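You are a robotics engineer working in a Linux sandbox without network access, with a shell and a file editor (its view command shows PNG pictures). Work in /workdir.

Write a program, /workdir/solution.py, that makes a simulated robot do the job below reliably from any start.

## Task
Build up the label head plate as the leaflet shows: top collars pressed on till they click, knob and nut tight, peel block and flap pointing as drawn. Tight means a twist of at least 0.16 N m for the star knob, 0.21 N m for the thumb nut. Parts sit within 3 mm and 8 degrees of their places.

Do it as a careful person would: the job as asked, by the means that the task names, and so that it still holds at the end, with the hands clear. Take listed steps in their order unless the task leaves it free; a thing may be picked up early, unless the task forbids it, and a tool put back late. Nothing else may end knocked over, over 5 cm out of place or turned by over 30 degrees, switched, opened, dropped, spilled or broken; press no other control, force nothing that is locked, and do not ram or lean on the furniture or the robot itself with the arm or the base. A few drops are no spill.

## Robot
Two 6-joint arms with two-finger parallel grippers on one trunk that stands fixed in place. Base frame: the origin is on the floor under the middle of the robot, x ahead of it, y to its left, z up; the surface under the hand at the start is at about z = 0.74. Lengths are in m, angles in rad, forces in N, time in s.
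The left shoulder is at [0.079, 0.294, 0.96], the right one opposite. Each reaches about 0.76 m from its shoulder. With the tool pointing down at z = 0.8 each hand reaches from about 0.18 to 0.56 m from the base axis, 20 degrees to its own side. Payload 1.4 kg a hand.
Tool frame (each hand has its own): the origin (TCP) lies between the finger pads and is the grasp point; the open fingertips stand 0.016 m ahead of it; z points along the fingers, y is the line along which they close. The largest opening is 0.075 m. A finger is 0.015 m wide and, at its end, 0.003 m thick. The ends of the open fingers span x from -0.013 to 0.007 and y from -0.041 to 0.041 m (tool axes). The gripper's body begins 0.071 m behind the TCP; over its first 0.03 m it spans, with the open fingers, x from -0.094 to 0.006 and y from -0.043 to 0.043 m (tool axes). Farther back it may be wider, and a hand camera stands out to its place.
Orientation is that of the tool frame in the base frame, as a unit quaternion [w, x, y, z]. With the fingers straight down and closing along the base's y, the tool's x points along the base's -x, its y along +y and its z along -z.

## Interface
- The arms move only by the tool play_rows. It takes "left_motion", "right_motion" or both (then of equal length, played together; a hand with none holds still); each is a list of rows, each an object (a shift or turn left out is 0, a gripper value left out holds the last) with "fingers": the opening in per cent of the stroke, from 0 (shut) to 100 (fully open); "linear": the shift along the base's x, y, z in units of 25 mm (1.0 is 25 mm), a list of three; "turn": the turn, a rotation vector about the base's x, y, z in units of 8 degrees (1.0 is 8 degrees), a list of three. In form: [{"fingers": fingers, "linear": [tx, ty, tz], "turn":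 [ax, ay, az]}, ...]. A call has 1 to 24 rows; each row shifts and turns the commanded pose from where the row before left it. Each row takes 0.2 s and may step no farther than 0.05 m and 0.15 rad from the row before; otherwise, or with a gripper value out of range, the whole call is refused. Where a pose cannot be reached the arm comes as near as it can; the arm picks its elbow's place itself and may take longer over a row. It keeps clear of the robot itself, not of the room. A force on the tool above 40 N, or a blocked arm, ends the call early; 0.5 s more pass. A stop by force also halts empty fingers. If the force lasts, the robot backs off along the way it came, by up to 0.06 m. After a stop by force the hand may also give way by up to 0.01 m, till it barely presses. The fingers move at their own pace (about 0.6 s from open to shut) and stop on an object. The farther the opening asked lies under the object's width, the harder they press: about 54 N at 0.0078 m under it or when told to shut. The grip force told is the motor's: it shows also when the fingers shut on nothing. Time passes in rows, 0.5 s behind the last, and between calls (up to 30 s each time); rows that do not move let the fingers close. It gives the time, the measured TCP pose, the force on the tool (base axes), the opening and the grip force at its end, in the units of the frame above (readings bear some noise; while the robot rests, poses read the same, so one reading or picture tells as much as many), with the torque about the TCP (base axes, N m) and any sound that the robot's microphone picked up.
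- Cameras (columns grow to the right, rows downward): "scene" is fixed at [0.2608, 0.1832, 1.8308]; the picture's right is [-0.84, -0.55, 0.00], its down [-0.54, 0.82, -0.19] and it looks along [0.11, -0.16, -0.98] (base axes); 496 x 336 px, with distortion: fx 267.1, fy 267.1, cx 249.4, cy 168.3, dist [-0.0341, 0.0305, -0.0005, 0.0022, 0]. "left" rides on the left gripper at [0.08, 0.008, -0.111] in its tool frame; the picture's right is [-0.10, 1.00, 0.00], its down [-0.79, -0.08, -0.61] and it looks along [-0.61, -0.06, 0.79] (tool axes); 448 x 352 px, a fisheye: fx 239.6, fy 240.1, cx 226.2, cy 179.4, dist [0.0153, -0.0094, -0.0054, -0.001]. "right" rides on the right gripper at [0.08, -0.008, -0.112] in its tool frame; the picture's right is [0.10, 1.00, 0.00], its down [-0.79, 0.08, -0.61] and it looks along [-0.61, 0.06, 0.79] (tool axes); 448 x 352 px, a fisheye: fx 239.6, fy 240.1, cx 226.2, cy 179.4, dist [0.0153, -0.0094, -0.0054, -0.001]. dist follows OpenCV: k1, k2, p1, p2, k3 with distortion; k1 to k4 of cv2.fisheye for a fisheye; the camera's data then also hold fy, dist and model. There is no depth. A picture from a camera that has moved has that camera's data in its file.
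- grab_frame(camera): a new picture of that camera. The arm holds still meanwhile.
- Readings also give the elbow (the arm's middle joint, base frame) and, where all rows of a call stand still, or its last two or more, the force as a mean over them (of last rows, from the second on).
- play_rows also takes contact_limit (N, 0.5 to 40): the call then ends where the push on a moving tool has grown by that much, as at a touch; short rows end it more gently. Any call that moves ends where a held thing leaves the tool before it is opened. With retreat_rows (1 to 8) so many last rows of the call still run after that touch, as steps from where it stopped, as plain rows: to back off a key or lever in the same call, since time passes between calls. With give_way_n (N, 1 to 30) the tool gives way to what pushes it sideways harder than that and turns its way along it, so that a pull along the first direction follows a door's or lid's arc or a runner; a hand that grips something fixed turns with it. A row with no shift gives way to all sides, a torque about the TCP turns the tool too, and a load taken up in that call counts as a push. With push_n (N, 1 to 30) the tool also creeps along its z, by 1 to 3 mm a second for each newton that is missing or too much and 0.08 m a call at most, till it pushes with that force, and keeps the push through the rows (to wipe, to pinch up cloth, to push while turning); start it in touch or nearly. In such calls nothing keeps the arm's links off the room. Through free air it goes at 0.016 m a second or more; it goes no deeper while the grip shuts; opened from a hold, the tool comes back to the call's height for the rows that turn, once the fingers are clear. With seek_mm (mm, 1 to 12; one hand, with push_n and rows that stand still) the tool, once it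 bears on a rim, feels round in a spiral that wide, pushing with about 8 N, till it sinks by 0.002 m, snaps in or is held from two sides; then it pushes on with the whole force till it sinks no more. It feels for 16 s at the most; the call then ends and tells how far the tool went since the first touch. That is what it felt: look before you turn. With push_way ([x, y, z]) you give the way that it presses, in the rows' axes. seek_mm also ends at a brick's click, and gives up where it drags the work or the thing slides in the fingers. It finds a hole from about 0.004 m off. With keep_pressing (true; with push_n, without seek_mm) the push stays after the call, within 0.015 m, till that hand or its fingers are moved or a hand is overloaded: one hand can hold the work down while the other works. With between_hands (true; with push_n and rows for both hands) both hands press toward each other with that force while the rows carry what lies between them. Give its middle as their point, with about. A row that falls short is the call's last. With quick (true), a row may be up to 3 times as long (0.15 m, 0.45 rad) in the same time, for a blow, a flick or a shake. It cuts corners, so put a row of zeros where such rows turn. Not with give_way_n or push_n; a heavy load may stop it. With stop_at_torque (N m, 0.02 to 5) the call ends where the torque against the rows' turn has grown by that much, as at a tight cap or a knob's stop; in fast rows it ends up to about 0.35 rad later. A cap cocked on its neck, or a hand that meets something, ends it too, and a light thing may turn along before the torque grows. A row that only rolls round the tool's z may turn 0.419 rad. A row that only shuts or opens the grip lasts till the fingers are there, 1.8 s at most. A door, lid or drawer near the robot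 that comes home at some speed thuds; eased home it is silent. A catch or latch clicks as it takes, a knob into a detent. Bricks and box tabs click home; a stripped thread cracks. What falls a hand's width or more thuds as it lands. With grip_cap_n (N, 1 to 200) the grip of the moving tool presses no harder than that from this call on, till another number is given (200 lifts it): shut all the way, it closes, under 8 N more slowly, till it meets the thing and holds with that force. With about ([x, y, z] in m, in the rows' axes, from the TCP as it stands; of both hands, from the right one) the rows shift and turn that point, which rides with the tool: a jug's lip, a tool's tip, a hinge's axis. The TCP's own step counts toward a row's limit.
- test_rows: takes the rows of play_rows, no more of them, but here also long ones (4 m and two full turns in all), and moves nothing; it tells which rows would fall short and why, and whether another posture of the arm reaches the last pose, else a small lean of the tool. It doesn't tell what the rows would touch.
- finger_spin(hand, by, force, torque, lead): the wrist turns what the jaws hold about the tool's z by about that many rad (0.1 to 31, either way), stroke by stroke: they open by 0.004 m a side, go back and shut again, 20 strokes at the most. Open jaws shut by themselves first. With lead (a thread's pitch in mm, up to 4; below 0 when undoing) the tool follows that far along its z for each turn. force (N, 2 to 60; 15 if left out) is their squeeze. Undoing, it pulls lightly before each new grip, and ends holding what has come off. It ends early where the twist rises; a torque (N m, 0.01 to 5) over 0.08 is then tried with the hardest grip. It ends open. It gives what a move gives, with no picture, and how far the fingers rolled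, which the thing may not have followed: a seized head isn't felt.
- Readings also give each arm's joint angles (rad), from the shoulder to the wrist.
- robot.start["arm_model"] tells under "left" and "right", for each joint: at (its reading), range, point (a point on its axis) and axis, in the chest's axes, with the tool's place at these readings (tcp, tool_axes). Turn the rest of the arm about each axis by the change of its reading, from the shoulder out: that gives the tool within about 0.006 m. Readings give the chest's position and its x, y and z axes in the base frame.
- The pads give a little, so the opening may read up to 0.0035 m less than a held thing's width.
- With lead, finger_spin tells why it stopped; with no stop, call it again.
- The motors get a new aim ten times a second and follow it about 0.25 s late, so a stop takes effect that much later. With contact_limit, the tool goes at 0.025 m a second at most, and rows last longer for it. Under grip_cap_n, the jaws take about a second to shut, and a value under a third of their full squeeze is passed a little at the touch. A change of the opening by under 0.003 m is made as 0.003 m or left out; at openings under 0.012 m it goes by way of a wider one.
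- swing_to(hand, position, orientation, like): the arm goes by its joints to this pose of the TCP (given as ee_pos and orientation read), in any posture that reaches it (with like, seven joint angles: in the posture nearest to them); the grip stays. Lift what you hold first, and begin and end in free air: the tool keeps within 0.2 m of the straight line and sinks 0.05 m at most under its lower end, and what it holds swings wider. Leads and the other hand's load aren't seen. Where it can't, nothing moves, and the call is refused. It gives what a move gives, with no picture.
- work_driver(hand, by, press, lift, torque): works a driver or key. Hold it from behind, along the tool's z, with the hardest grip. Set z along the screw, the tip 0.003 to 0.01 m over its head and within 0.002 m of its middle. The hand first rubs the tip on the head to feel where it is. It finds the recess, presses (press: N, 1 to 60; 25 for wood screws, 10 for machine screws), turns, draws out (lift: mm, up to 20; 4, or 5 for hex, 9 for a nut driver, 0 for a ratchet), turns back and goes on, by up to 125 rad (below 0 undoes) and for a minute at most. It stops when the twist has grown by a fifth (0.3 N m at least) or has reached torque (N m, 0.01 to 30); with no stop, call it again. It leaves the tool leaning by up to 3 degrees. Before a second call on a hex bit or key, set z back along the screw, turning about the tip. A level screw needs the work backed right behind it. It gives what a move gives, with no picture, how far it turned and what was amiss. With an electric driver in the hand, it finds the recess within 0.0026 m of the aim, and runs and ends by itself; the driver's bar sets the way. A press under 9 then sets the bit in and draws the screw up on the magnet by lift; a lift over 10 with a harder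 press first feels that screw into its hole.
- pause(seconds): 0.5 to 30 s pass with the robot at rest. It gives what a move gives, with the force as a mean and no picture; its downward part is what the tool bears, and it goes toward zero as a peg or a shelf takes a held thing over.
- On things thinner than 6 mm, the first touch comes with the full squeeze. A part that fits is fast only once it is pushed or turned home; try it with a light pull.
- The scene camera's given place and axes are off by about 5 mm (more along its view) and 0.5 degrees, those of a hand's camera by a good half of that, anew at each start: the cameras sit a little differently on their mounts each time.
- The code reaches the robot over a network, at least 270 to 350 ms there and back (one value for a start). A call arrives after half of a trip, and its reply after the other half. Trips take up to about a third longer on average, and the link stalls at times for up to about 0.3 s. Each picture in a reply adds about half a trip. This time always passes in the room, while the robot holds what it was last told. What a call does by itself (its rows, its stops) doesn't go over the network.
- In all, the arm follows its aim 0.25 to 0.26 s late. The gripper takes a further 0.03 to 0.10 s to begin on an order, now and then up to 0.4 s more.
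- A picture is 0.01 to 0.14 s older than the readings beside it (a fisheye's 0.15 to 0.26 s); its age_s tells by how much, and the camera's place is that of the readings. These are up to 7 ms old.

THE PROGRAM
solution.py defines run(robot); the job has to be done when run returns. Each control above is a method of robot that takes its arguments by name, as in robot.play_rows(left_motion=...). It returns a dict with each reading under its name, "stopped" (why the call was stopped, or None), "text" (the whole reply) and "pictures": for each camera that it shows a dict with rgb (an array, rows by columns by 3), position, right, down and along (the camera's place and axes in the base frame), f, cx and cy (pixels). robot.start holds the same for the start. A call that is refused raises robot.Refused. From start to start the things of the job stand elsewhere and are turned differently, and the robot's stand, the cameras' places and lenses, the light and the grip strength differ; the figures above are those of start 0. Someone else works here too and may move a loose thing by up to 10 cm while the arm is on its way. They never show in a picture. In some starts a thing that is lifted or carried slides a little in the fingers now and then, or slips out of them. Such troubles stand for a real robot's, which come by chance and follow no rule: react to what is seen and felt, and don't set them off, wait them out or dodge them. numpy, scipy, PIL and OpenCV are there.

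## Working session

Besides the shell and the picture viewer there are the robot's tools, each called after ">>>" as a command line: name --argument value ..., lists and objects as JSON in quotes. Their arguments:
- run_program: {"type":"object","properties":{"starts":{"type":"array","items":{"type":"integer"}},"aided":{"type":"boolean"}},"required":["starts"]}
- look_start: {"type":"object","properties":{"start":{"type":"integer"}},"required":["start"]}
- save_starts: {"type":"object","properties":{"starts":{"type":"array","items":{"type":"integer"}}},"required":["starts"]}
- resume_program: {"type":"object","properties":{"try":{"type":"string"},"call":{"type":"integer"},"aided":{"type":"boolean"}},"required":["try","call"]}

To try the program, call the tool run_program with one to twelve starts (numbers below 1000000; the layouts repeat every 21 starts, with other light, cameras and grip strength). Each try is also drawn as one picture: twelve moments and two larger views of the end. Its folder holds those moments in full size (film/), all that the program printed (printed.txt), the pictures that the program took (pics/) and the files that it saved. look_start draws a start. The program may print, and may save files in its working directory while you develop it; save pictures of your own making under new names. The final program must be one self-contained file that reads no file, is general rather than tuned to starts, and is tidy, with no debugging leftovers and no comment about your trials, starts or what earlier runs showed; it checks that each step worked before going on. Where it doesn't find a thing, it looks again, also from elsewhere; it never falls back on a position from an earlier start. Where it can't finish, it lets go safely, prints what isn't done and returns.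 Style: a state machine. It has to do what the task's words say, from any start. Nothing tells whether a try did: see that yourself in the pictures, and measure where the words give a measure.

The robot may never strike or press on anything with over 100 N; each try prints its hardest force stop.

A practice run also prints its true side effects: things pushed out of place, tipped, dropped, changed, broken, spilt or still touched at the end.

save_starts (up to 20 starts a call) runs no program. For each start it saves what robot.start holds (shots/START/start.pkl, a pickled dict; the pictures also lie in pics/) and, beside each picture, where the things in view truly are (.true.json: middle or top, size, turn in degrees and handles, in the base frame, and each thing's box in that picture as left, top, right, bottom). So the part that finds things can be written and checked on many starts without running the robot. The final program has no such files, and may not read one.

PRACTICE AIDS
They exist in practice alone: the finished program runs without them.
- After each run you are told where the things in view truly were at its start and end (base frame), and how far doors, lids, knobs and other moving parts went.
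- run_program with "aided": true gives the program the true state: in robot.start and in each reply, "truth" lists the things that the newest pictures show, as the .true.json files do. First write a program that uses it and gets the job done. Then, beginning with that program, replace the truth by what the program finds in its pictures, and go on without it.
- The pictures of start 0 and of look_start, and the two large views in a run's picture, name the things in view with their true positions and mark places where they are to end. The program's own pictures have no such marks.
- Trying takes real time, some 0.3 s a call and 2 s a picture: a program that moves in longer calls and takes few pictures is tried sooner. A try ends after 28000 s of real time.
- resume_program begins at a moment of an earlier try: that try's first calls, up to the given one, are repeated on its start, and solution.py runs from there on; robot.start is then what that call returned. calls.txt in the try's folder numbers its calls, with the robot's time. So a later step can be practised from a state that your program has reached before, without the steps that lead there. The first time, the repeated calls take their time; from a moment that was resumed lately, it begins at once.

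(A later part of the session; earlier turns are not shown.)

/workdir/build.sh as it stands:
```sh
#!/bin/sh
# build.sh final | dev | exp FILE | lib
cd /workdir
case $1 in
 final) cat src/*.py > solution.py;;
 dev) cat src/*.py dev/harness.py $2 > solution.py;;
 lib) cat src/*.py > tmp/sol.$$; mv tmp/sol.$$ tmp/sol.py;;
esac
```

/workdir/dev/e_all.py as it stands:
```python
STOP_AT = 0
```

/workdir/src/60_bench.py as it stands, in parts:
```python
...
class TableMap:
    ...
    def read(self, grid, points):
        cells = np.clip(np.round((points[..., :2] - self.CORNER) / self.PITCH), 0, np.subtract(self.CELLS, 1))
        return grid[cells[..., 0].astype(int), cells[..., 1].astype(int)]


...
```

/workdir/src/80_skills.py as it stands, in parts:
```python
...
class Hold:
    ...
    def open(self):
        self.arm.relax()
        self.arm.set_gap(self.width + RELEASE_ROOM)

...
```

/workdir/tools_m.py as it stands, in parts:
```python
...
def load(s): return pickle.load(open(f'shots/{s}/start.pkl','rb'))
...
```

>>> run_program --starts '[43,44,45,47,48,49,50,51,52,53,55,56]'

```text
start 43: the program ran to its end; ended at 1873 s after 807 calls; force stops 0; side effects: none; picture: runs/044_start43/film.png
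truly, at the start (base frame, m): label head plate middle [0.549, 0.026, 0.774], turned -98.0 degrees; flat collar middle [0.393, 0.42, 0.75], turned -102.0 degrees; guide roller middle [0.46, 0.406, 0.757], turned -102.0 degrees; flat collar middle [0.38, 0.356, 0.75], turned -102.0 degrees; guide roller middle [0.446, 0.342, 0.757], turned -102.0 degrees; flat collar middle [0.366, 0.291, 0.75], turned -102.0 degrees; guide roller middle [0.432, 0.277, 0.757], turned -102.0 degrees; drive roller middle [0.43, -0.219, 0.761], turned -101.0 degrees; clamp disc middle [0.417, -0.283, 0.748], turned -101.0 degrees; peel block middle [0.49, -0.266, 0.753], turned -101.0 degrees; wipe-down flap middle [0.556, -0.27, 0.757], turned -101.0 degrees; clip-on collar middle [0.526, 0.392, 0.753], turned -12.0 degrees; clip-on collar middle [0.513, 0.327, 0.753], turned -12.0 degrees; clip-on collar middle [0.499, 0.263, 0.753], turned -12.0 degrees; star knob middle [0.405, -0.344, 0.753], turned -11.0 degrees; thumb nut middle [0.534, -0.373, 0.752], turned -11.0 degrees
truly, at the end (base frame, m): label head plate middle [0.372, 0.032, 0.774], turned -98.0 degrees; flat collar middle [0.434, 0.143, 0.761], turned -149.0 degrees; guide roller middle [0.433, 0.143, 0.78], turned -143.0 degrees; flat collar middle [0.341, 0.115, 0.761], turned -149.0 degrees; flat collar middle [0.421, 0.047, 0.761], turned 160.0 degrees; drive roller middle [0.402, -0.065, 0.772], turned -100.0 degrees; clamp disc middle [0.402, -0.064, 0.793], turned -88.0 degrees; peel block middle [0.325, 0.007, 0.764], turned -98.0 degrees; wipe-down flap middle [0.31, -0.096, 0.768], turned -98.0 degrees; clip-on collar middle [0.341, 0.115, 0.803], turned -30.0 degrees; clip-on collar middle [0.434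, 0.143, 0.803], turned -39.0 degrees; clip-on collar middle [0.421, 0.048, 0.803], turned -119.0 degrees; star knob middle [0.402, -0.065, 0.808], turned 50.0 degrees; thumb nut middle [0.322, -0.012, 0.781], turned 83.0 degrees; roller tray middle [0.446, 0.342, 0.746], turned -102.0 degrees; drive parts tray middle [0.483, -0.292, 0.746], turned -101.0 degrees

start 44: the program ran to its end; ended at 1813 s after 766 calls; force stops 0; side effects: none; picture: runs/044_start44/film.png
truly, at the start (base frame, m): label head plate middle [0.424, -0.135, 0.774], turned -139.0 degrees; flat collar middle [0.456, 0.263, 0.75], turned -107.0 degrees; guide roller middle [0.522, 0.243, 0.757], turned -107.0 degrees; flat collar middle [0.438, 0.199, 0.75], turned -107.0 degrees; guide roller middle [0.503, 0.18, 0.757], turned -107.0 degrees; flat collar middle [0.419, 0.136, 0.75], turned -107.0 degrees; guide roller middle [0.484, 0.117, 0.757], turned -107.0 degrees; drive roller middle [0.453, -0.375, 0.761], turned -114.0 degrees; clamp disc middle [0.427, -0.436, 0.748], turned -114.0 degrees; peel block middle [0.501, -0.435, 0.753], turned -114.0 degrees; wipe-down flap middle [0.565, -0.453, 0.757], turned -114.0 degrees; clip-on collar middle [0.587, 0.224, 0.753], turned -17.0 degrees; clip-on collar middle [0.568, 0.161, 0.753], turned -17.0 degrees; clip-on collar middle [0.549, 0.097, 0.753], turned -17.0 degrees; star knob middle [0.402, -0.492, 0.753], turned -24.0 degrees; thumb nut middle [0.521, -0.549, 0.752], turned -24.0 degrees
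truly, at the end (base frame, m): label head plate middle [0.353, -0.092, 0.774], turned -98.0 degrees; flat collar middle [0.414, 0.019, 0.761], turned -172.0 degrees; guide roller middle [0.401, -0.076, 0.78], turned -148.0 degrees; flat collar middle [0.322, -0.009, 0.761], turned -146.0 degrees; guide roller middle [0.414, 0.019, 0.78], turned -107.0 degrees; flat collar middle [0.401, -0.076, 0.761], turned -84.0 degrees; guide roller middle [0.322, -0.009, 0.78], turned -148.0 degrees; drive roller middle [0.382, -0.189, 0.772], turned -95.0 degrees; clamp disc middle [0.382, -0.188, 0.793], turned -102.0 degrees; peel block middle [0.305, -0.117, 0.764], turned -98.0 degrees; wipe-down flap middle [0.291, -0.22, 0.768], turned -98.0 degrees; clip-on collar middle [0.322, -0.009, 0.803], turned -56.0 degrees; clip-on collar middle [0.414, 0.019, 0.803], turned -44.0 degrees; clip-on collar middle [0.401, -0.076, 0.803], turned -72.0 degrees; star knob middle [0.382, -0.189, 0.808], turned 69.0 degrees; thumb nut middle [0.302, -0.135, 0.781], turned 60.0 degrees

start 45: the program ran to its end; ended at 2424 s after 1104 calls; force stops 45, the hardest at 40 N; side effects: none; picture: runs/044_start45/film.png
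truly, at the start (base frame, m): label head plate middle [0.388, -0.161, 0.774], turned -6.0 degrees; flat collar middle [0.457, 0.153, 0.75], turned -80.0 degrees; guide roller middle [0.524, 0.165, 0.757], turned -80.0 degrees; flat collar middle [0.468, 0.088, 0.75], turned -80.0 degrees; guide roller middle [0.535, 0.1, 0.757], turned -80.0 degrees; flat collar middle [0.479, 0.023, 0.75], turned -80.0 degrees; guide roller middle [0.546, 0.035, 0.757], turned -80.0 degrees; drive roller middle [0.309, -0.345, 0.761], turned -90.0 degrees; clamp disc middle [0.308, -0.411, 0.748], turned -90.0 degrees; peel block middle [0.377, -0.381, 0.753], turned -90.0 degrees; wipe-down flap middle [0.443, -0.373, 0.757], turned -90.0 degrees; clip-on collar middle [0.591, 0.176, 0.753], turned 10.0 degrees; clip-on collar middle [0.602, 0.111, 0.753], turned 10.0 degrees; clip-on collar middle [0.613, 0.046, 0.753], turned 10.0 degrees; star knob middle [0.308, -0.473, 0.753], turned 0.0 degrees; thumb nut middle [0.44, -0.478, 0.752], turned 0.0 degrees
truly, at the end (base frame, m): label head plate middle [0.372, -0.055, 0.774], turned -64.0 degrees; flat collar middle [0.404, -0.015, 0.761], turned -90.0 degrees; flat collar middle [0.3, -0.004, 0.761], turned -116.0 degrees; guide roller middle [0.404, -0.015, 0.78], turned -111.0 degrees; flat collar middle [0.361, 0.071, 0.761], turned -74.0 degrees; guide roller middle [0.3, -0.004, 0.78], turned -86.0 degrees; drive roller middle [0.451, -0.119, 0.772], turned -64.0 degrees; clamp disc middle [0.451, -0.119, 0.793], turned -12.0 degrees; peel block middle [0.347, -0.103, 0.764], turned -64.0 degrees; wipe-down flap middle [0.393, -0.196, 0.768], turned -63.0 degrees; clip-on collar middle [0.404, -0.015, 0.803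], turned -57.0 degrees; clip-on collar middle [0.361, 0.071, 0.803], turned -37.0 degrees; clip-on collar middle [0.3, -0.004, 0.803], turned -38.0 degrees; star knob middle [0.451, -0.119, 0.808], turned 107.0 degrees; thumb nut middle [0.355, -0.119, 0.781], turned 78.0 degrees; drive parts tray middle [0.375, -0.408, 0.746], turned -91.0 degrees

start 47: the program ran to its end; ended at 1858 s after 780 calls; force stops 0; side effects: none; picture: runs/044_start47/film.png
truly, at the start (base frame, m): label head plate middle [0.52, -0.035, 0.774], turned -82.0 degrees; flat collar middle [0.472, 0.381, 0.75], turned -118.0 degrees; guide roller middle [0.532, 0.349, 0.757], turned -118.0 degrees; flat collar middle [0.441, 0.322, 0.75], turned -118.0 degrees; guide roller middle [0.501, 0.291, 0.757], turned -118.0 degrees; flat collar middle [0.41, 0.264, 0.75], turned -118.0 degrees; guide roller middle [0.47, 0.232, 0.757], turned -118.0 degrees; drive roller middle [0.437, -0.291, 0.761], turned -83.0 degrees; clamp disc middle [0.444, -0.357, 0.748], turned -83.0 degrees; peel block middle [0.509, -0.319, 0.753], turned -83.0 degrees; wipe-down flap middle [0.573, -0.302, 0.757], turned -83.0 degrees; clip-on collar middle [0.592, 0.317, 0.753], turned -28.0 degrees; clip-on collar middle [0.561, 0.259, 0.753], turned -28.0 degrees; clip-on collar middle [0.53, 0.2, 0.753], turned -28.0 degrees; star knob middle [0.452, -0.419, 0.753], turned 7.0 degrees; thumb nut middle [0.583, -0.407, 0.752], turned 7.0 degrees
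truly, at the end (base frame, m): label head plate middle [0.356, 0.006, 0.774], turned -92.0 degrees; flat collar middle [0.405, 0.123, 0.761], turned -151.0 degrees; guide roller middle [0.402, 0.027, 0.78], turned -161.0 degrees; flat collar middle [0.316, 0.085, 0.761], turned -159.0 degrees; flat collar middle [0.403, 0.026, 0.761], turned 171.0 degrees; guide roller middle [0.405, 0.122, 0.78], turned -137.0 degrees; drive roller middle [0.396, -0.087, 0.772], turned -94.0 degrees; peel block middle [0.312, -0.024, 0.764], turned -91.0 degrees; wipe-down flap middle [0.309, -0.128, 0.768], turned -91.0 degrees; clip-on collar middle [0.403, 0.027, 0.803], turned -68.0 degrees; clip-on collar middle [0.316, 0.085, 0.803], turned -59.0 degrees; clip-on collar middle [0.405, 0.123, 0.803], turned -90.0 degrees; star knob middle [0.395, -0.087, 0.808], turned 109.0 degrees; thumb nut middle [0.311, -0.043, 0.781], turned 87.0 degrees

start 48: the program ran to its end; ended at 2202 s after 914 calls; force stops 0; side effects: none; picture: runs/044_start48/film.png
truly, at the start (base frame, m): label head plate middle [0.525, 0.066, 0.774], turned -90.0 degrees; flat collar middle [0.495, 0.459, 0.75], turned -95.0 degrees; guide roller middle [0.563, 0.453, 0.757], turned -95.0 degrees; flat collar middle [0.489, 0.394, 0.75], turned -95.0 degrees; guide roller middle [0.557, 0.387, 0.757], turned -95.0 degrees; flat collar middle [0.483, 0.328, 0.75], turned -95.0 degrees; guide roller middle [0.551, 0.322, 0.757], turned -95.0 degrees; drive roller middle [0.486, -0.227, 0.761], turned -78.0 degrees; clamp disc middle [0.501, -0.291, 0.748], turned -78.0 degrees; peel block middle [0.56, -0.247, 0.753], turned -78.0 degrees; wipe-down flap middle [0.623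, -0.224, 0.757], turned -78.0 degrees; clip-on collar middle [0.631, 0.447, 0.753], turned -5.0 degrees; clip-on collar middle [0.625, 0.381, 0.753], turned -5.0 degrees; clip-on collar middle [0.619, 0.316, 0.753], turned -5.0 degrees; star knob middle [0.514, -0.352, 0.753], turned 12.0 degrees; thumb nut middle [0.644, -0.328, 0.752], turned 12.0 degrees
truly, at the end (base frame, m): label head plate middle [0.373, -0.017, 0.774], turned -100.0 degrees; flat collar middle [0.345, 0.067, 0.761], turned 175.0 degrees; guide roller middle [0.422, -0.004, 0.78], turned -150.0 degrees; flat collar middle [0.439, 0.091, 0.761], turned -136.0 degrees; flat collar middle [0.422, -0.004, 0.761], turned -75.0 degrees; guide roller middle [0.439, 0.091, 0.78], turned -133.0 degrees; drive roller middle [0.398, -0.115, 0.772], turned -97.0 degrees; clamp disc middle [0.399, -0.115, 0.793], turned -9.0 degrees; peel block middle [0.324, -0.041, 0.764], turned -100.0 degrees; wipe-down flap middle [0.306, -0.143, 0.768], turned -99.0 degrees; clip-on collar middle [0.422, -0.003, 0.803], turned -56.0 degrees; clip-on collar middle [0.345, 0.067, 0.803], turned -85.0 degrees; clip-on collar middle [0.439, 0.091, 0.803], turned -36.0 degrees; star knob middle [0.398, -0.115, 0.808], turned 50.0 degrees; thumb nut middle [0.321, -0.059, 0.781], turned 73.0 degrees

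start 49: the program ran to its end; ended at 1980 s after 873 calls; force stops 0; side effects: none; picture: runs/044_start49/film.png
truly, at the start (base frame, m): label head plate middle [0.354, -0.184, 0.774], turned 156.0 degrees; flat collar middle [0.477, 0.241, 0.75], turned -105.0 degrees; guide roller middle [0.543, 0.224, 0.757], turned -105.0 degrees; flat collar middle [0.46, 0.177, 0.75], turned -105.0 degrees; guide roller middle [0.526, 0.16, 0.757], turned -105.0 degrees; flat collar middle [0.444, 0.113, 0.75], turned -105.0 degrees; guide roller middle [0.509, 0.096, 0.757], turned -105.0 degrees; drive roller middle [0.372, -0.441, 0.761], turned -97.0 degrees; clamp disc middle [0.363, -0.507, 0.748], turned -97.0 degrees; peel block middle [0.435, -0.485, 0.753], turned -97.0 degrees; wipe-down flap middle [0.501, -0.484, 0.757], turned -97.0 degrees; clip-on collar middle [0.608, 0.207, 0.753], turned -15.0 degrees; clip-on collar middle [0.592, 0.143, 0.753], turned -15.0 degrees; clip-on collar middle [0.575, 0.079, 0.753], turned -15.0 degrees; star knob middle [0.356, -0.568, 0.753], turned -7.0 degrees; thumb nut middle [0.486, -0.589, 0.752], turned -7.0 degrees
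truly, at the end (base frame, m): label head plate middle [0.393, -0.099, 0.774], turned -97.0 degrees; flat collar middle [0.454, 0.012, 0.761], turned -130.0 degrees; guide roller middle [0.442, -0.083, 0.78], turned -139.0 degrees; flat collar middle [0.362, -0.016, 0.761], turned -130.0 degrees; guide roller middle [0.454, 0.012, 0.78], turned -120.0 degrees; flat collar middle [0.442, -0.083, 0.761], turned -102.0 degrees; drive roller middle [0.423, -0.195, 0.772], turned -99.0 degrees; peel block middle [0.346, -0.125, 0.764], turned -97.0 degrees; wipe-down flap middle [0.333, -0.228, 0.768], turned -97.0 degrees; clip-on collar middle [0.454, 0.012, 0.803], turned -42.0 degrees; clip-on collar middle [0.362, -0.016, 0.803], turned -42.0 degrees; clip-on collar middle [0.442, -0.083, 0.803], turned -41.0 degrees; star knob middle [0.423, -0.195, 0.808], turned 103.0 degrees; thumb nut middle [0.343, -0.143, 0.781], turned 79.0 degrees; drive parts tray middle [0.429, -0.511, 0.746], turned -97.0 degrees

start 50: the program ran to its end; ended at 2149 s after 975 calls; force stops 0; side effects: none; picture: runs/044_start50/film.png
truly, at the start (base frame, m): label head plate middle [0.547, -0.031, 0.774], turned 86.0 degrees; flat collar middle [0.478, 0.32, 0.75], turned -86.0 degrees; guide roller middle [0.546, 0.324, 0.757], turned -86.0 degrees; flat collar middle [0.482, 0.254, 0.75], turned -86.0 degrees; guide roller middle [0.55, 0.258, 0.757], turned -86.0 degrees; flat collar middle [0.486, 0.188, 0.75], turned -86.0 degrees; guide roller middle [0.554, 0.192, 0.757], turned -86.0 degrees; drive roller middle [0.436, -0.297, 0.761], turned -97.0 degrees; clamp disc middle [0.428, -0.362, 0.748], turned -97.0 degrees; peel block middle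 [0.499, -0.34, 0.753], turned -97.0 degrees; wipe-down flap middle [0.566, -0.338, 0.757], turned -97.0 degrees; clip-on collar middle [0.614, 0.328, 0.753], turned 4.0 degrees; clip-on collar middle [0.618, 0.262, 0.753], turned 4.0 degrees; clip-on collar middle [0.622, 0.197, 0.753], turned 4.0 degrees; star knob middle [0.421, -0.424, 0.753], turned -7.0 degrees; thumb nut middle [0.552, -0.443, 0.752], turned -7.0 degrees
truly, at the end (base frame, m): label head plate middle [0.353, -0.021, 0.774], turned -80.0 degrees; flat collar middle [0.298, 0.049, 0.761], turned -107.0 degrees; guide roller middle [0.379, 0.103, 0.78], turned -121.0 degrees; flat collar middle [0.379, 0.103, 0.761], turned -114.0 degrees; flat collar middle [0.395, 0.008, 0.761], turned -66.0 degrees; guide roller middle [0.395, 0.008, 0.78], turned -74.0 degrees; drive roller middle [0.41, -0.104, 0.772], turned -81.0 degrees; clamp disc middle [0.41, -0.105, 0.793], turned -54.0 degrees; peel block middle [0.315, -0.06, 0.764], turned -80.0 degrees; wipe-down flap middle [0.333, -0.162, 0.768], turned -80.0 degrees; clip-on collar middle [0.299, 0.049, 0.803], turned -43.0 degrees; clip-on collar middle [0.379, 0.103, 0.803], turned -25.0 degrees; clip-on collar middle [0.395, 0.009, 0.803], turned -27.0 degrees; star knob middle [0.41, -0.104, 0.808], turned 69.0 degrees; thumb nut middle [0.318, -0.078, 0.781], turned 77.0 degrees; drive parts tray middle [0.495, -0.368, 0.746], turned -96.0 degrees

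start 51: the program ran to its end; ended at 1985 s after 818 calls; force stops 0; side effects: none; picture: runs/044_start51/film.png
truly, at the start (base frame, m): label head plate middle [0.573, 0.031, 0.774], turned -11.0 degrees; flat collar middle [0.502, 0.375, 0.75], turned -101.0 degrees; guide roller middle [0.568, 0.361, 0.757], turned -101.0 degrees; flat collar middle [0.489, 0.31, 0.75], turned -101.0 degrees; guide roller middle [0.555, 0.296, 0.757], turned -101.0 degrees; flat collar middle [0.475, 0.245, 0.75], turned -101.0 degrees; guide roller middle [0.542, 0.232, 0.757], turned -101.0 degrees; drive roller middle [0.44, -0.281, 0.761], turned -57.0 degrees; clamp disc middle [0.476, -0.337, 0.748], turned -57.0 degrees; peel block middle [0.517, -0.275, 0.753], turned -57.0 degrees; wipe-down flap middle [0.568, -0.231, 0.757], turned -57.0 degrees; clip-on collar middle [0.635, 0.348, 0.753], turned -11.0 degrees; clip-on collar middle [0.622, 0.283, 0.753], turned -11.0 degrees; clip-on collar middle [0.609, 0.218, 0.753], turned -11.0 degrees; star knob middle [0.509, -0.389, 0.753], turned 33.0 degrees; thumb nut middle [0.623, -0.321, 0.752], turned 33.0 degrees
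truly, at the end (base frame, m): label head plate middle [0.368, -0.044, 0.774], turned -79.0 degrees; flat collar middle [0.313, 0.025, 0.761], turned -158.0 degrees; guide roller middle [0.41, -0.014, 0.78], turned -144.0 degrees; flat collar middle [0.392, 0.08, 0.761], turned -142.0 degrees; flat collar middle [0.41, -0.014, 0.761], turned 140.0 degrees; guide roller middle [0.392, 0.08, 0.78], turned -125.0 degrees; drive roller middle [0.427, -0.127, 0.772], turned 10.0 degrees; peel block middle [0.331, -0.083, 0.764], turned -79.0 degrees; wipe-down flap middle [0.351, -0.185, 0.768], turned -78.0 degrees; clip-on collar middle [0.41, -0.014, 0.803], turned -57.0 degrees; clip-on collar middle [0.392, 0.08, 0.803], turned -41.0 degrees; clip-on collar middle [0.313, 0.025, 0.803], turned -41.0 degrees; star knob middle [0.427, -0.127, 0.808], turned 121.0 degrees; thumb nut middle [0.335, -0.101, 0.781], turned 89.0 degrees

start 52: the program ran to its end; ended at 1983 s after 864 calls; force stops 0; side effects: none; picture: runs/044_start52/film.png
truly, at the start (base frame, m): label head plate middle [0.334, -0.187, 0.774], turned -15.0 degrees; flat collar middle [0.408, 0.176, 0.75], turned -76.0 degrees; guide roller middle [0.474, 0.193, 0.757], turned -76.0 degrees; flat collar middle [0.424, 0.112, 0.75], turned -76.0 degrees; guide roller middle [0.49, 0.129, 0.757], turned -76.0 degrees; flat collar middle [0.441, 0.048, 0.75], turned -76.0 degrees; guide roller middle [0.507, 0.065, 0.757], turned -76.0 degrees; drive roller middle [0.356, -0.431, 0.761], turned -101.0 degrees; clamp disc middle [0.343, -0.496, 0.748], turned -101.0 degrees; peel block middle [0.416, -0.479, 0.753], turned -101.0 degrees; wipe-down flap middle [0.482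, -0.483, 0.757], turned -101.0 degrees; clip-on collar middle [0.54, 0.21, 0.753], turned 14.0 degrees; clip-on collar middle [0.556, 0.146, 0.753], turned 14.0 degrees; clip-on collar middle [0.573, 0.082, 0.753], turned 14.0 degrees; star knob middle [0.331, -0.556, 0.753], turned -11.0 degrees; thumb nut middle [0.46, -0.586, 0.752], turned -11.0 degrees
truly, at the end (base frame, m): label head plate middle [0.363, -0.115, 0.774], turned -57.0 degrees; flat collar middle [0.286, -0.072, 0.761], turned -114.0 degrees; flat collar middle [0.339, 0.009, 0.761], turned -124.0 degrees; guide roller middle [0.286, -0.072, 0.78], turned -117.0 degrees; flat collar middle [0.39, -0.072, 0.761], turned -112.0 degrees; guide roller middle [0.39, -0.072, 0.78], turned -99.0 degrees; drive roller middle [0.448, -0.17, 0.772], turned -60.0 degrees; clamp disc middle [0.448, -0.17, 0.793], turned -25.0 degrees; peel block middle [0.343, -0.165, 0.764], turned -57.0 degrees; wipe-down flap middle [0.4, -0.252, 0.768], turned -57.0 degrees; clip-on collar middle [0.338, 0.009, 0.803], turned -21.0 degrees; clip-on collar middle [0.286, -0.072, 0.803], turned -24.0 degrees; clip-on collar middle [0.39, -0.071, 0.803], turned -11.0 degrees; star knob middle [0.448, -0.17, 0.808], turned 101.0 degrees; thumb nut middle [0.353, -0.181, 0.781], turned 55.0 degrees; drive parts tray middle [0.408, -0.505, 0.746], turned -101.0 degrees

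start 53: the program ran to its end; ended at 2092 s after 918 calls; force stops 0; side effects: none; picture: runs/044_start53/film.png
truly, at the start (base frame, m): label head plate middle [0.447, -0.141, 0.774], turned -174.0 degrees; flat collar middle [0.513, 0.254, 0.75], turned -117.0 degrees; guide roller middle [0.574, 0.223, 0.757], turned -117.0 degrees; flat collar middle [0.484, 0.195, 0.75], turned -117.0 degrees; guide roller middle [0.545, 0.164, 0.757], turned -117.0 degrees; flat collar middle [0.454, 0.136, 0.75], turned -117.0 degrees; guide roller middle [0.515, 0.105, 0.757], turned -117.0 degrees; drive roller middle [0.446, -0.405, 0.761], turned -84.0 degrees; clamp disc middle [0.453, -0.471, 0.748], turned -84.0 degrees; peel block middle [0.517, -0.433, 0.753], turned -84.0 degrees; wipe-down flap middle [0.582, -0.416, 0.757], turned -84.0 degrees; clip-on collar middle [0.635, 0.193, 0.753], turned -27.0 degrees; clip-on collar middle [0.605, 0.134, 0.753], turned -27.0 degrees; clip-on collar middle [0.576, 0.075, 0.753], turned -27.0 degrees; star knob middle [0.46, -0.532, 0.753], turned 6.0 degrees; thumb nut middle [0.592, -0.521, 0.752], turned 6.0 degrees
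truly, at the end (base frame, m): label head plate middle [0.356, -0.064, 0.774], turned -100.0 degrees; flat collar middle [0.328, 0.02, 0.761], turned -145.0 degrees; guide roller middle [0.405, -0.05, 0.78], turned -151.0 degrees; flat collar middle [0.422, 0.044, 0.761], turned -159.0 degrees; flat collar middle [0.405, -0.05, 0.761], turned 174.0 degrees; guide roller middle [0.422, 0.044, 0.78], turned -132.0 degrees; drive roller middle [0.381, -0.162, 0.772], turned -12.0 degrees; peel block middle [0.307, -0.087, 0.764], turned -100.0 degrees; wipe-down flap middle [0.289, -0.19, 0.768], turned -100.0 degrees; clip-on collar middle [0.328, 0.02, 0.803], turned -65.0 degrees; clip-on collar middle [0.422, 0.044, 0.803], turned -47.0 degrees; clip-on collar middle [0.405, -0.05, 0.803], turned -64.0 degrees; star knob middle [0.381, -0.162, 0.808], turned 140.0 degrees; thumb nut middle [0.304, -0.105, 0.781], turned 96.0 degrees; drive parts tray middle [0.519, -0.459, 0.746], turned -84.0 degrees

start 55: the program ran to its end; ended at 2184 s after 953 calls; force stops 0; side effects: none; picture: runs/044_start55/film.png
truly, at the start (base frame, m): label head plate middle [0.613, -0.034, 0.774], turned 9.0 degrees; flat collar middle [0.436, 0.267, 0.75], turned -59.0 degrees; guide roller middle [0.494, 0.303, 0.757], turned -59.0 degrees; flat collar middle [0.47, 0.211, 0.75], turned -59.0 degrees; guide roller middle [0.528, 0.246, 0.757], turned -59.0 degrees; flat collar middle [0.504, 0.154, 0.75], turned -59.0 degrees; guide roller middle [0.562, 0.19, 0.757], turned -59.0 degrees; drive roller middle [0.467, -0.331, 0.761], turned -52.0 degrees; clamp disc middle [0.508, -0.383, 0.748], turned -52.0 degrees; peel block middle [0.543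, -0.317, 0.753], turned -52.0 degrees; wipe-down flap middle [0.589, -0.269, 0.757], turned -52.0 degrees; clip-on collar middle [0.552, 0.338, 0.753], turned 31.0 degrees; clip-on collar middle [0.586, 0.281, 0.753], turned 31.0 degrees; clip-on collar middle [0.621, 0.225, 0.753], turned 31.0 degrees; star knob middle [0.546, -0.432, 0.753], turned 38.0 degrees; thumb nut middle [0.652, -0.354, 0.752], turned 38.0 degrees
truly, at the end (base frame, m): label head plate middle [0.361, 0.019, 0.774], turned -83.0 degrees; flat collar middle [0.392, 0.142, 0.761], turned -89.0 degrees; flat collar middle [0.404, 0.047, 0.761], turned -80.0 degrees; flat collar middle [0.31, 0.091, 0.761], turned -70.0 degrees; guide roller middle [0.404, 0.047, 0.78], turned -82.0 degrees; drive roller middle [0.415, -0.067, 0.772], turned 7.0 degrees; clamp disc middle [0.414, -0.066, 0.793], turned -26.0 degrees; peel block middle [0.321, -0.017, 0.764], turned -83.0 degrees; wipe-down flap middle [0.335, -0.121, 0.768], turned -83.0 degrees; clip-on collar middle [0.392, 0.142, 0.803], turned 0.0 degrees; clip-on collar middle [0.31, 0.091, 0.803], turned -9.0 degrees; clip-on collar middle [0.404, 0.047, 0.803], turned 3.0 degrees; star knob middle [0.415, -0.067, 0.808], turned 117.0 degrees; thumb nut middle [0.324, -0.036, 0.781], turned 106.0 degrees

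start 56: the program ran to its end; ended at 2212 s after 915 calls; force stops 0; side effects: none; picture: runs/044_start56/film.png
truly, at the start (base frame, m): label head plate middle [0.328, -0.18, 0.774], turned -148.0 degrees; flat collar middle [0.355, 0.23, 0.75], turned -109.0 degrees; guide roller middle [0.419, 0.207, 0.757], turned -109.0 degrees; flat collar middle [0.334, 0.167, 0.75], turned -109.0 degrees; guide roller middle [0.398, 0.145, 0.757], turned -109.0 degrees; flat collar middle [0.312, 0.105, 0.75], turned -109.0 degrees; guide roller middle [0.377, 0.083, 0.757], turned -109.0 degrees; drive roller middle [0.428, -0.425, 0.761], turned -121.0 degrees; clamp disc middle [0.394, -0.481, 0.748], turned -121.0 degrees; peel block middle [0.467, -0.49, 0.753], turned -121.0 degrees; wipe-down flap middle [0.529, -0.517, 0.757], turned -121.0 degrees; clip-on collar middle [0.484, 0.185, 0.753], turned -19.0 degrees; clip-on collar middle [0.462, 0.123, 0.753], turned -19.0 degrees; clip-on collar middle [0.441, 0.061, 0.753], turned -19.0 degrees; star knob middle [0.361, -0.534, 0.753], turned -31.0 degrees; thumb nut middle [0.472, -0.606, 0.752], turned -31.0 degrees
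truly, at the end (base frame, m): label head plate middle [0.351, -0.137, 0.774], turned -90.0 degrees; flat collar middle [0.31, -0.059, 0.761], turned -133.0 degrees; guide roller middle [0.309, -0.059, 0.78], turned -172.0 degrees; flat collar middle [0.398, -0.02, 0.761], turned -175.0 degrees; guide roller middle [0.397, -0.116, 0.78], turned -151.0 degrees; flat collar middle [0.397, -0.115, 0.761], turned 127.0 degrees; guide roller middle [0.398, -0.02, 0.78], turned -170.0 degrees; drive roller middle [0.392, -0.229, 0.772], turned -93.0 degrees; clamp disc middle [0.392, -0.229, 0.793], turned -84.0 degrees; peel block middle [0.307, -0.168, 0.764], turned -90.0 degrees; wipe-down flap middle [0.306, -0.272, 0.768], turned -90.0 degrees; clip-on collar middle [0.397, -0.115, 0.803], turned -75.0 degrees; clip-on collar middle [0.31, -0.059, 0.803], turned -82.0 degrees; clip-on collar middle [0.398, -0.019, 0.803], turned -66.0 degrees; star knob middle [0.392, -0.229, 0.808], turned 33.0 degrees; thumb nut middle [0.307, -0.187, 0.781], turned 62.0 degrees
```

```bash
cd /workdir; cat runs/044_start*/printed.txt; ls runs/044_start45 | head; head -c 900 runs/044_start45/calls.txt; echo; grep -n -i -E "force|stop" runs/044_start45/calls.txt | cut -c1-170 | head -70
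```

```text
calls.txt
film
film.png
pics
printed.txt
solution.py
1 5.1 s play_rows
2 9.6 s play_rows
3 9.9 s grab_frame
4 14.5 s play_rows
5 14.8 s grab_frame
6 15.3 s grab_frame
7 20.0 s play_rows
8 20.3 s grab_frame
9 20.9 s grab_frame
10 24.7 s play_rows
11 25.1 s grab_frame
12 29.9 s play_rows
13 30.2 s grab_frame
14 30.7 s grab_frame
15 36.5 s play_rows
16 38.7 s play_rows
17 39.1 s grab_frame
18 39.5 s grab_frame
19 44.6 s play_rows
20 44.9 s grab_frame
21 48.9 s play_rows
22 49.3 s grab_frame
23 55.1 s play_rows
24 56.9 s play_rows
25 62.9 s play_rows
26 67.7 s play_rows
27 68.1 s grab_frame
28 68.7 s grab_frame
29 74.0 s play_rows
30 74.3 s grab_frame
31 74.8 s grab_frame
32 80.6 s play_rows
33 83.0 s play_rows
34 83.3 s grab_frame
35 83.8 s grab_frame
36 88.8 s play_rows
37 89.1 s grab_frame
38 89.6 s grab_frame
39 92.5 s play_rows
40 92.8 s grab_frame
41 93.3 s grab_frame
42 99.3 s play_rows
43 104.7 s play_rows
44 110.5 s play_rows
45 113.4
```

View /workdir/runs/044_start45/film.png

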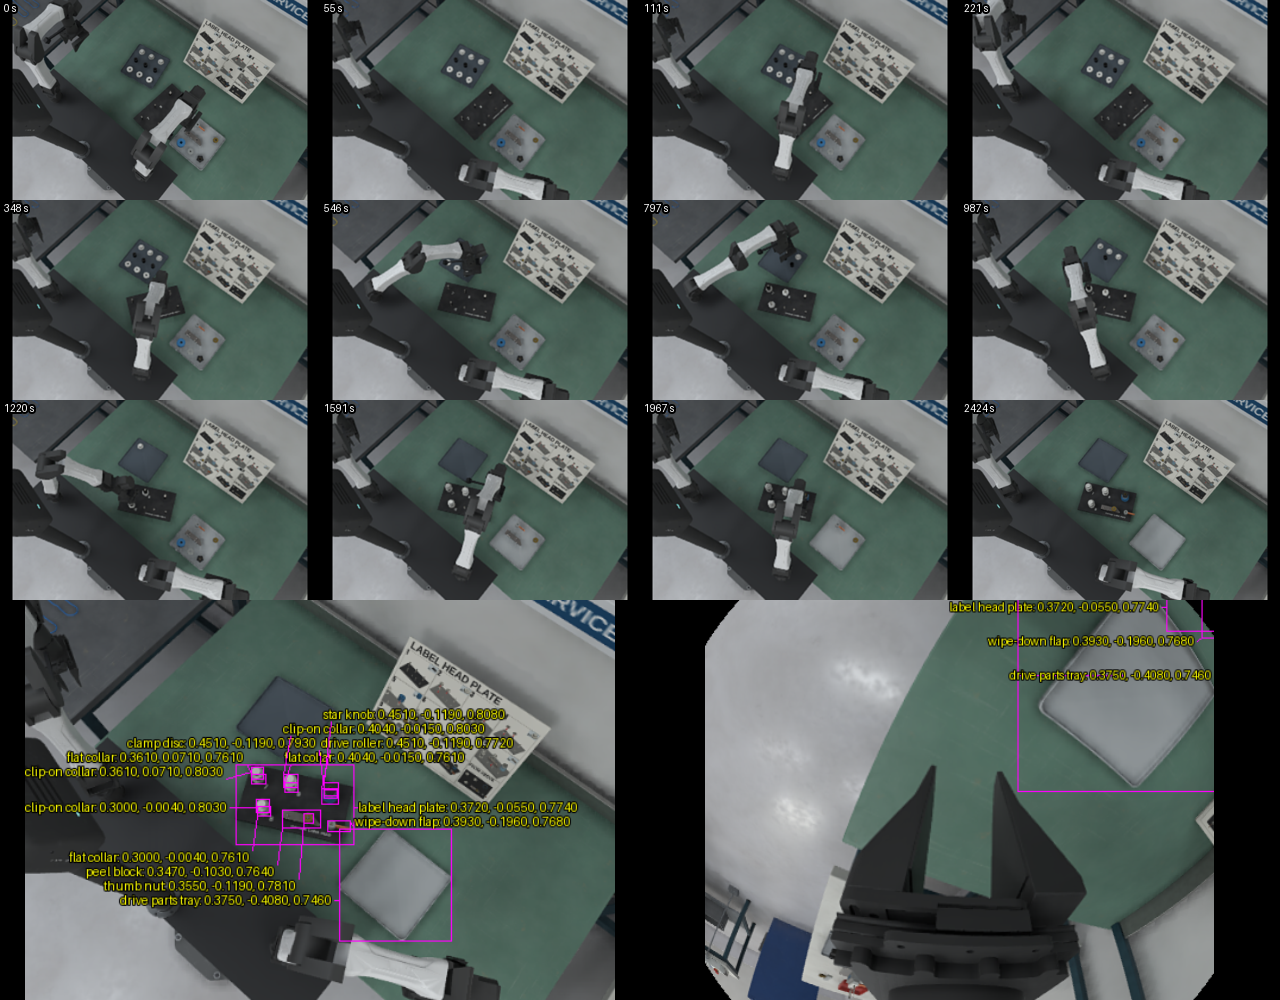

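```bash
cd /workdir && python - <<'E'
import json,glob,os,re
import numpy as np
T={int(l.split()[0]):float(l.split()[1]) for l in open('runs/044_start45/calls.txt')}
F=sorted(glob.glob('runs/044_start45/pics/*.json'),key=lambda f:int(os.path.basename(f).split('_')[0]))
print(len(F)); print(open(F[5]).read()[:500])
last=None; o=[]
for f in F[3:]:
    n=int(os.path.basename(f).split('_')[0]); j=json.load(open(f)); p=np.array(j['position'])
    if last is None or np.linalg.norm(p-last)>.12: o.append('%d%s(%d,%d)'%(n,os.path.basename(f).split('_')[1][0],p[0]*100,p[1]*100)); last=p
print(' '.join(o))
E
```

```text
509
{"position": [0.2699, -0.0182, 0.9979], "right": [-0.8681, 0.4961, -0.0171], "down": [0.3222, 0.5895, 0.7407], "along": [0.3776, 0.6376, -0.6716], "f": 239.6, "cx": 226.2, "cy": 179.4, "fy": 240.1, "dist": [0.0153, -0.0094, -0.0054, -0.001], "model": "fisheye", "age_s": 0.222}
4r(35,-14) 7r(26,-1) 11r(20,-16) 17r(36,-25) 23r(30,-11) 27r(24,-22) 29r(34,-18) 36l(27,1) 41l(20,-11) 46l(45,0) 50l(29,-4) 62r(34,-13) 65r(26,-1) 73r(22,-30) 76r(38,-27) 78r(35,-43) 82r(22,-46) 88l(36,13) 92l(27,0) 96l(21,15) 99l(24,30) 102l(40,27) 105l(37,45) 109l(22,47) 114l(22,-4) 139r(34,-20) 145r(27,-20) 161r(31,-11) 169r(29,-15) 185r(29,-16) 193r(24,-11) 210l(29,6) 217r(33,-3) 238r(29,-12) 262l(26,5) 265l(26,-6) 270l(38,1) 273l(26,5) 279l(47,9) 297l(28,12) 313l(40,15) 327l(24,5) 343l(45,26) 356l(38,5) 373l(44,21) 386l(28,12) 401l(45,16) 454l(56,23) 464l(44,10) 471l(50,23) 474l(38,10) 477l(49,5) 481l(46,28) 486l(60,20) 496l(48,13) 508l(23,7) 527r(34,-13) 530r(26,-1) 536r(22,-30) 538r(38,-27) 540r(36,-43) 543r(22,-46) 549l(36,13) 552l(46,16) 565l(32,5) 581l(49,14) 595l(26,15) 617l(50,12) 632l(24,10) 664l(53,8) 732l(30,6) 763r(23,-33) 776r(37,-14) 795r(26,-35) 811r(37,-15) 824r(24,-42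) 838r(42,-20) 971r(38,-29) 981r(31,-3) 999r(37,-44) 1013r(34,-20) 1145r(39,-42) 1158r(37,-26)
```

```bash
cd /workdir && cp solution.py tmp/final_044.py && ./build.sh dev dev/e_all.py
```

```text
(no output)
```

>>> run_program --starts '[45,57,58,59]' --aided true

```text
start 45: the program ran to its end; ended at 2200 s after 993 calls; force stops 8, the hardest at 40 N; side effects: none; picture: runs/045_start45/film.png
truly, at the start (base frame, m): label head plate middle [0.388, -0.161, 0.774], turned -6.0 degrees; flat collar middle [0.457, 0.153, 0.75], turned -80.0 degrees; guide roller middle [0.524, 0.165, 0.757], turned -80.0 degrees; flat collar middle [0.468, 0.088, 0.75], turned -80.0 degrees; guide roller middle [0.535, 0.1, 0.757], turned -80.0 degrees; flat collar middle [0.479, 0.023, 0.75], turned -80.0 degrees; guide roller middle [0.546, 0.035, 0.757], turned -80.0 degrees; drive roller middle [0.309, -0.345, 0.761], turned -90.0 degrees; clamp disc middle [0.308, -0.411, 0.748], turned -90.0 degrees; peel block middle [0.377, -0.381, 0.753], turned -90.0 degrees; wipe-down flap middle [0.443, -0.373, 0.757], turned -90.0 degrees; clip-on collar middle [0.591, 0.176, 0.753], turned 10.0 degrees; clip-on collar middle [0.602, 0.111, 0.753], turned 10.0 degrees; clip-on collar middle [0.613, 0.046, 0.753], turned 10.0 degrees; star knob middle [0.308, -0.473, 0.753], turned 0.0 degrees; thumb nut middle [0.44, -0.478, 0.752], turned 0.0 degrees
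truly, at the end (base frame, m): label head plate middle [0.369, -0.093, 0.774], turned -71.0 degrees; flat collar middle [0.374, 0.033, 0.761], turned -117.0 degrees; guide roller middle [0.373, 0.034, 0.78], turned -76.0 degrees; flat collar middle [0.304, -0.033, 0.761], turned -121.0 degrees; guide roller middle [0.304, -0.033, 0.78], turned -116.0 degrees; flat collar middle [0.405, -0.057, 0.761], turned -160.0 degrees; guide roller middle [0.405, -0.057, 0.78], turned -123.0 degrees; drive roller middle [0.439, -0.166, 0.772], turned -72.0 degrees; peel block middle [0.338, -0.137, 0.764], turned -71.0 degrees; wipe-down flap middle [0.373, -0.235, 0.768], turned -71.0 degrees; clip-on collar middle [0.374, 0.034, 0.803], turned -20.0 degrees; clip-on collar middle [0.304, -0.033, 0.803], turned -29.0 degrees; clip-on collar middle [0.405, -0.057, 0.803], turned -11.0 degrees; star knob middle [0.439, -0.166, 0.808], turned 110.0 degrees; thumb nut middle [0.344, -0.155, 0.781], turned 73.0 degrees; drive parts tray middle [0.374, -0.417, 0.746], turned -90.0 degrees
calls 994 pics 445 t 2199.5 real 1946

start 57: the program ran to its end; ended at 2104 s after 907 calls; force stops 0; side effects: none; picture: runs/045_start57/film.png
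truly, at the start (base frame, m): label head plate middle [0.4, -0.192, 0.774], turned 1.0 degrees; flat collar middle [0.417, 0.084, 0.75], turned -54.0 degrees; guide roller middle [0.472, 0.124, 0.757], turned -54.0 degrees; flat collar middle [0.456, 0.03, 0.75], turned -54.0 degrees; guide roller middle [0.511, 0.071, 0.757], turned -54.0 degrees; flat collar middle [0.495, -0.023, 0.75], turned -54.0 degrees; guide roller middle [0.55, 0.018, 0.757], turned -54.0 degrees; drive roller middle [0.4, -0.39, 0.761], turned -122.0 degrees; clamp disc middle [0.365, -0.445, 0.748], turned -122.0 degrees; peel block middle [0.439, -0.456, 0.753], turned -122.0 degrees; wipe-down flap middle [0.5, -0.484, 0.757], turned -122.0 degrees; clip-on collar middle [0.527, 0.164, 0.753], turned 36.0 degrees; clip-on collar middle [0.566, 0.111, 0.753], turned 36.0 degrees; clip-on collar middle [0.605, 0.058, 0.753], turned 36.0 degrees; star knob middle [0.332, -0.498, 0.753], turned -32.0 degrees; thumb nut middle [0.442, -0.572, 0.752], turned -32.0 degrees
truly, at the end (base frame, m): label head plate middle [0.36, -0.098, 0.774], turned -54.0 degrees; flat collar middle [0.281, -0.06, 0.761], turned -116.0 degrees; flat collar middle [0.328, 0.025, 0.761], turned -111.0 degrees; guide roller middle [0.28, -0.06, 0.78], turned -90.0 degrees; flat collar middle [0.385, -0.052, 0.761], turned -76.0 degrees; guide roller middle [0.385, -0.053, 0.78], turned -70.0 degrees; drive roller middle [0.449, -0.147, 0.772], turned -55.0 degrees; clamp disc middle [0.449, -0.147, 0.793], turned -108.0 degrees; peel block middle [0.344, -0.149, 0.764], turned -54.0 degrees; wipe-down flap middle [0.405, -0.233, 0.768], turned -54.0 degrees; clip-on collar middle [0.328, 0.025, 0.803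], turned 6.0 degrees; clip-on collar middle [0.281, -0.059, 0.803], turned 2.0 degrees; clip-on collar middle [0.385, -0.053, 0.803], turned 16.0 degrees; star knob middle [0.449, -0.147, 0.808], turned 74.0 degrees; thumb nut middle [0.354, -0.164, 0.781], turned 6.0 degrees; drive parts tray middle [0.423, -0.477, 0.746], turned -122.0 degrees
calls 908 pics 401 t 2103.9 real 1887

start 58: the program ran to its end; ended at 2374 s after 1016 calls; force stops 0; side effects: none; picture: runs/045_start58/film.png
truly, at the start (base frame, m): label head plate middle [0.42, -0.145, 0.774], turned 14.0 degrees; flat collar middle [0.435, 0.259, 0.75], turned -92.0 degrees; guide roller middle [0.503, 0.257, 0.757], turned -92.0 degrees; flat collar middle [0.434, 0.193, 0.75], turned -92.0 degrees; guide roller middle [0.502, 0.191, 0.757], turned -92.0 degrees; flat collar middle [0.432, 0.127, 0.75], turned -92.0 degrees; guide roller middle [0.5, 0.125, 0.757], turned -92.0 degrees; drive roller middle [0.353, -0.371, 0.761], turned -89.0 degrees; clamp disc middle [0.354, -0.437, 0.748], turned -89.0 degrees; peel block middle [0.422, -0.404, 0.753], turned -89.0 degrees; wipe-down flap middle [0.487, -0.394, 0.757], turned -89.0 degrees; clip-on collar middle [0.571, 0.255, 0.753], turned -2.0 degrees; clip-on collar middle [0.57, 0.189, 0.753], turned -2.0 degrees; clip-on collar middle [0.568, 0.123, 0.753], turned -2.0 degrees; star knob middle [0.356, -0.499, 0.753], turned 1.0 degrees; thumb nut middle [0.488, -0.499, 0.752], turned 1.0 degrees
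truly, at the end (base frame, m): label head plate middle [0.379, -0.085, 0.774], turned -54.0 degrees; flat collar middle [0.348, 0.038, 0.761], turned -133.0 degrees; guide roller middle [0.3, -0.046, 0.78], turned -139.0 degrees; flat collar middle [0.3, -0.046, 0.761], turned -135.0 degrees; flat collar middle [0.404, -0.041, 0.761], turned -86.0 degrees; guide roller middle [0.404, -0.04, 0.78], turned -118.0 degrees; drive roller middle [0.467, -0.135, 0.772], turned -52.0 degrees; clamp disc middle [0.467, -0.135, 0.793], turned 26.0 degrees; peel block middle [0.362, -0.136, 0.764], turned -55.0 degrees; wipe-down flap middle [0.422, -0.221, 0.768], turned -54.0 degrees; clip-on collar middle [0.348, 0.038, 0.803], turned -40.0 degrees; clip-on collar middle [0.3, -0.046, 0.803], turned -45.0 degrees; clip-on collar middle [0.404, -0.04, 0.803], turned -15.0 degrees; star knob middle [0.467, -0.135, 0.808], turned 115.0 degrees; thumb nut middle [0.372, -0.151, 0.781], turned 85.0 degrees; drive parts tray middle [0.42, -0.431, 0.746], turned -89.0 degrees
calls 1017 pics 435 t 2373.5 real 2164

start 59: the program ran to its end; ended at 1890 s after 815 calls; force stops 0; side effects: none; picture: runs/045_start59/film.png
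truly, at the start (base frame, m): label head plate middle [0.461, -0.176, 0.774], turned 11.0 degrees; flat collar middle [0.406, 0.176, 0.75], turned -86.0 degrees; guide roller middle [0.473, 0.181, 0.757], turned -86.0 degrees; flat collar middle [0.41, 0.11, 0.75], turned -86.0 degrees; guide roller middle [0.478, 0.115, 0.757], turned -86.0 degrees; flat collar middle [0.415, 0.045, 0.75], turned -86.0 degrees; guide roller middle [0.483, 0.05, 0.757], turned -86.0 degrees; drive roller middle [0.445, -0.394, 0.761], turned -83.0 degrees; clamp disc middle [0.453, -0.46, 0.748], turned -83.0 degrees; peel block middle [0.517, -0.421, 0.753], turned -83.0 degrees; wipe-down flap middle [0.581, -0.404, 0.757], turned -83.0 degrees; clip-on collar middle [0.541, 0.186, 0.753], turned 4.0 degrees; clip-on collar middle [0.546, 0.12, 0.753], turned 4.0 degrees; clip-on collar middle [0.551, 0.055, 0.753], turned 4.0 degrees; star knob middle [0.461, -0.521, 0.753], turned 7.0 degrees; thumb nut middle [0.592, -0.509, 0.752], turned 7.0 degrees
truly, at the end (base frame, m): label head plate middle [0.375, -0.124, 0.774], turned -35.0 degrees; flat collar middle [0.383, -0.074, 0.761], turned -111.0 degrees; flat collar middle [0.287, -0.113, 0.761], turned -121.0 degrees; guide roller middle [0.287, -0.113, 0.78], turned -124.0 degrees; flat collar middle [0.305, -0.019, 0.761], turned -101.0 degrees; guide roller middle [0.383, -0.073, 0.78], turned -109.0 degrees; drive roller middle [0.474, -0.142, 0.772], turned -33.0 degrees; peel block middle [0.375, -0.178, 0.764], turned -35.0 degrees; wipe-down flap middle [0.461, -0.237, 0.768], turned -34.0 degrees; clip-on collar middle [0.304, -0.018, 0.803], turned -37.0 degrees; clip-on collar middle [0.287, -0.113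, 0.803], turned -34.0 degrees; clip-on collar middle [0.383, -0.073, 0.803], turned -22.0 degrees; star knob middle [0.474, -0.142, 0.808], turned 105.0 degrees; thumb nut middle [0.391, -0.188, 0.781], turned 72.0 degrees; drive parts tray middle [0.518, -0.448, 0.746], turned -83.0 degrees
calls 816 pics 346 t 1889.8 real 1729
```

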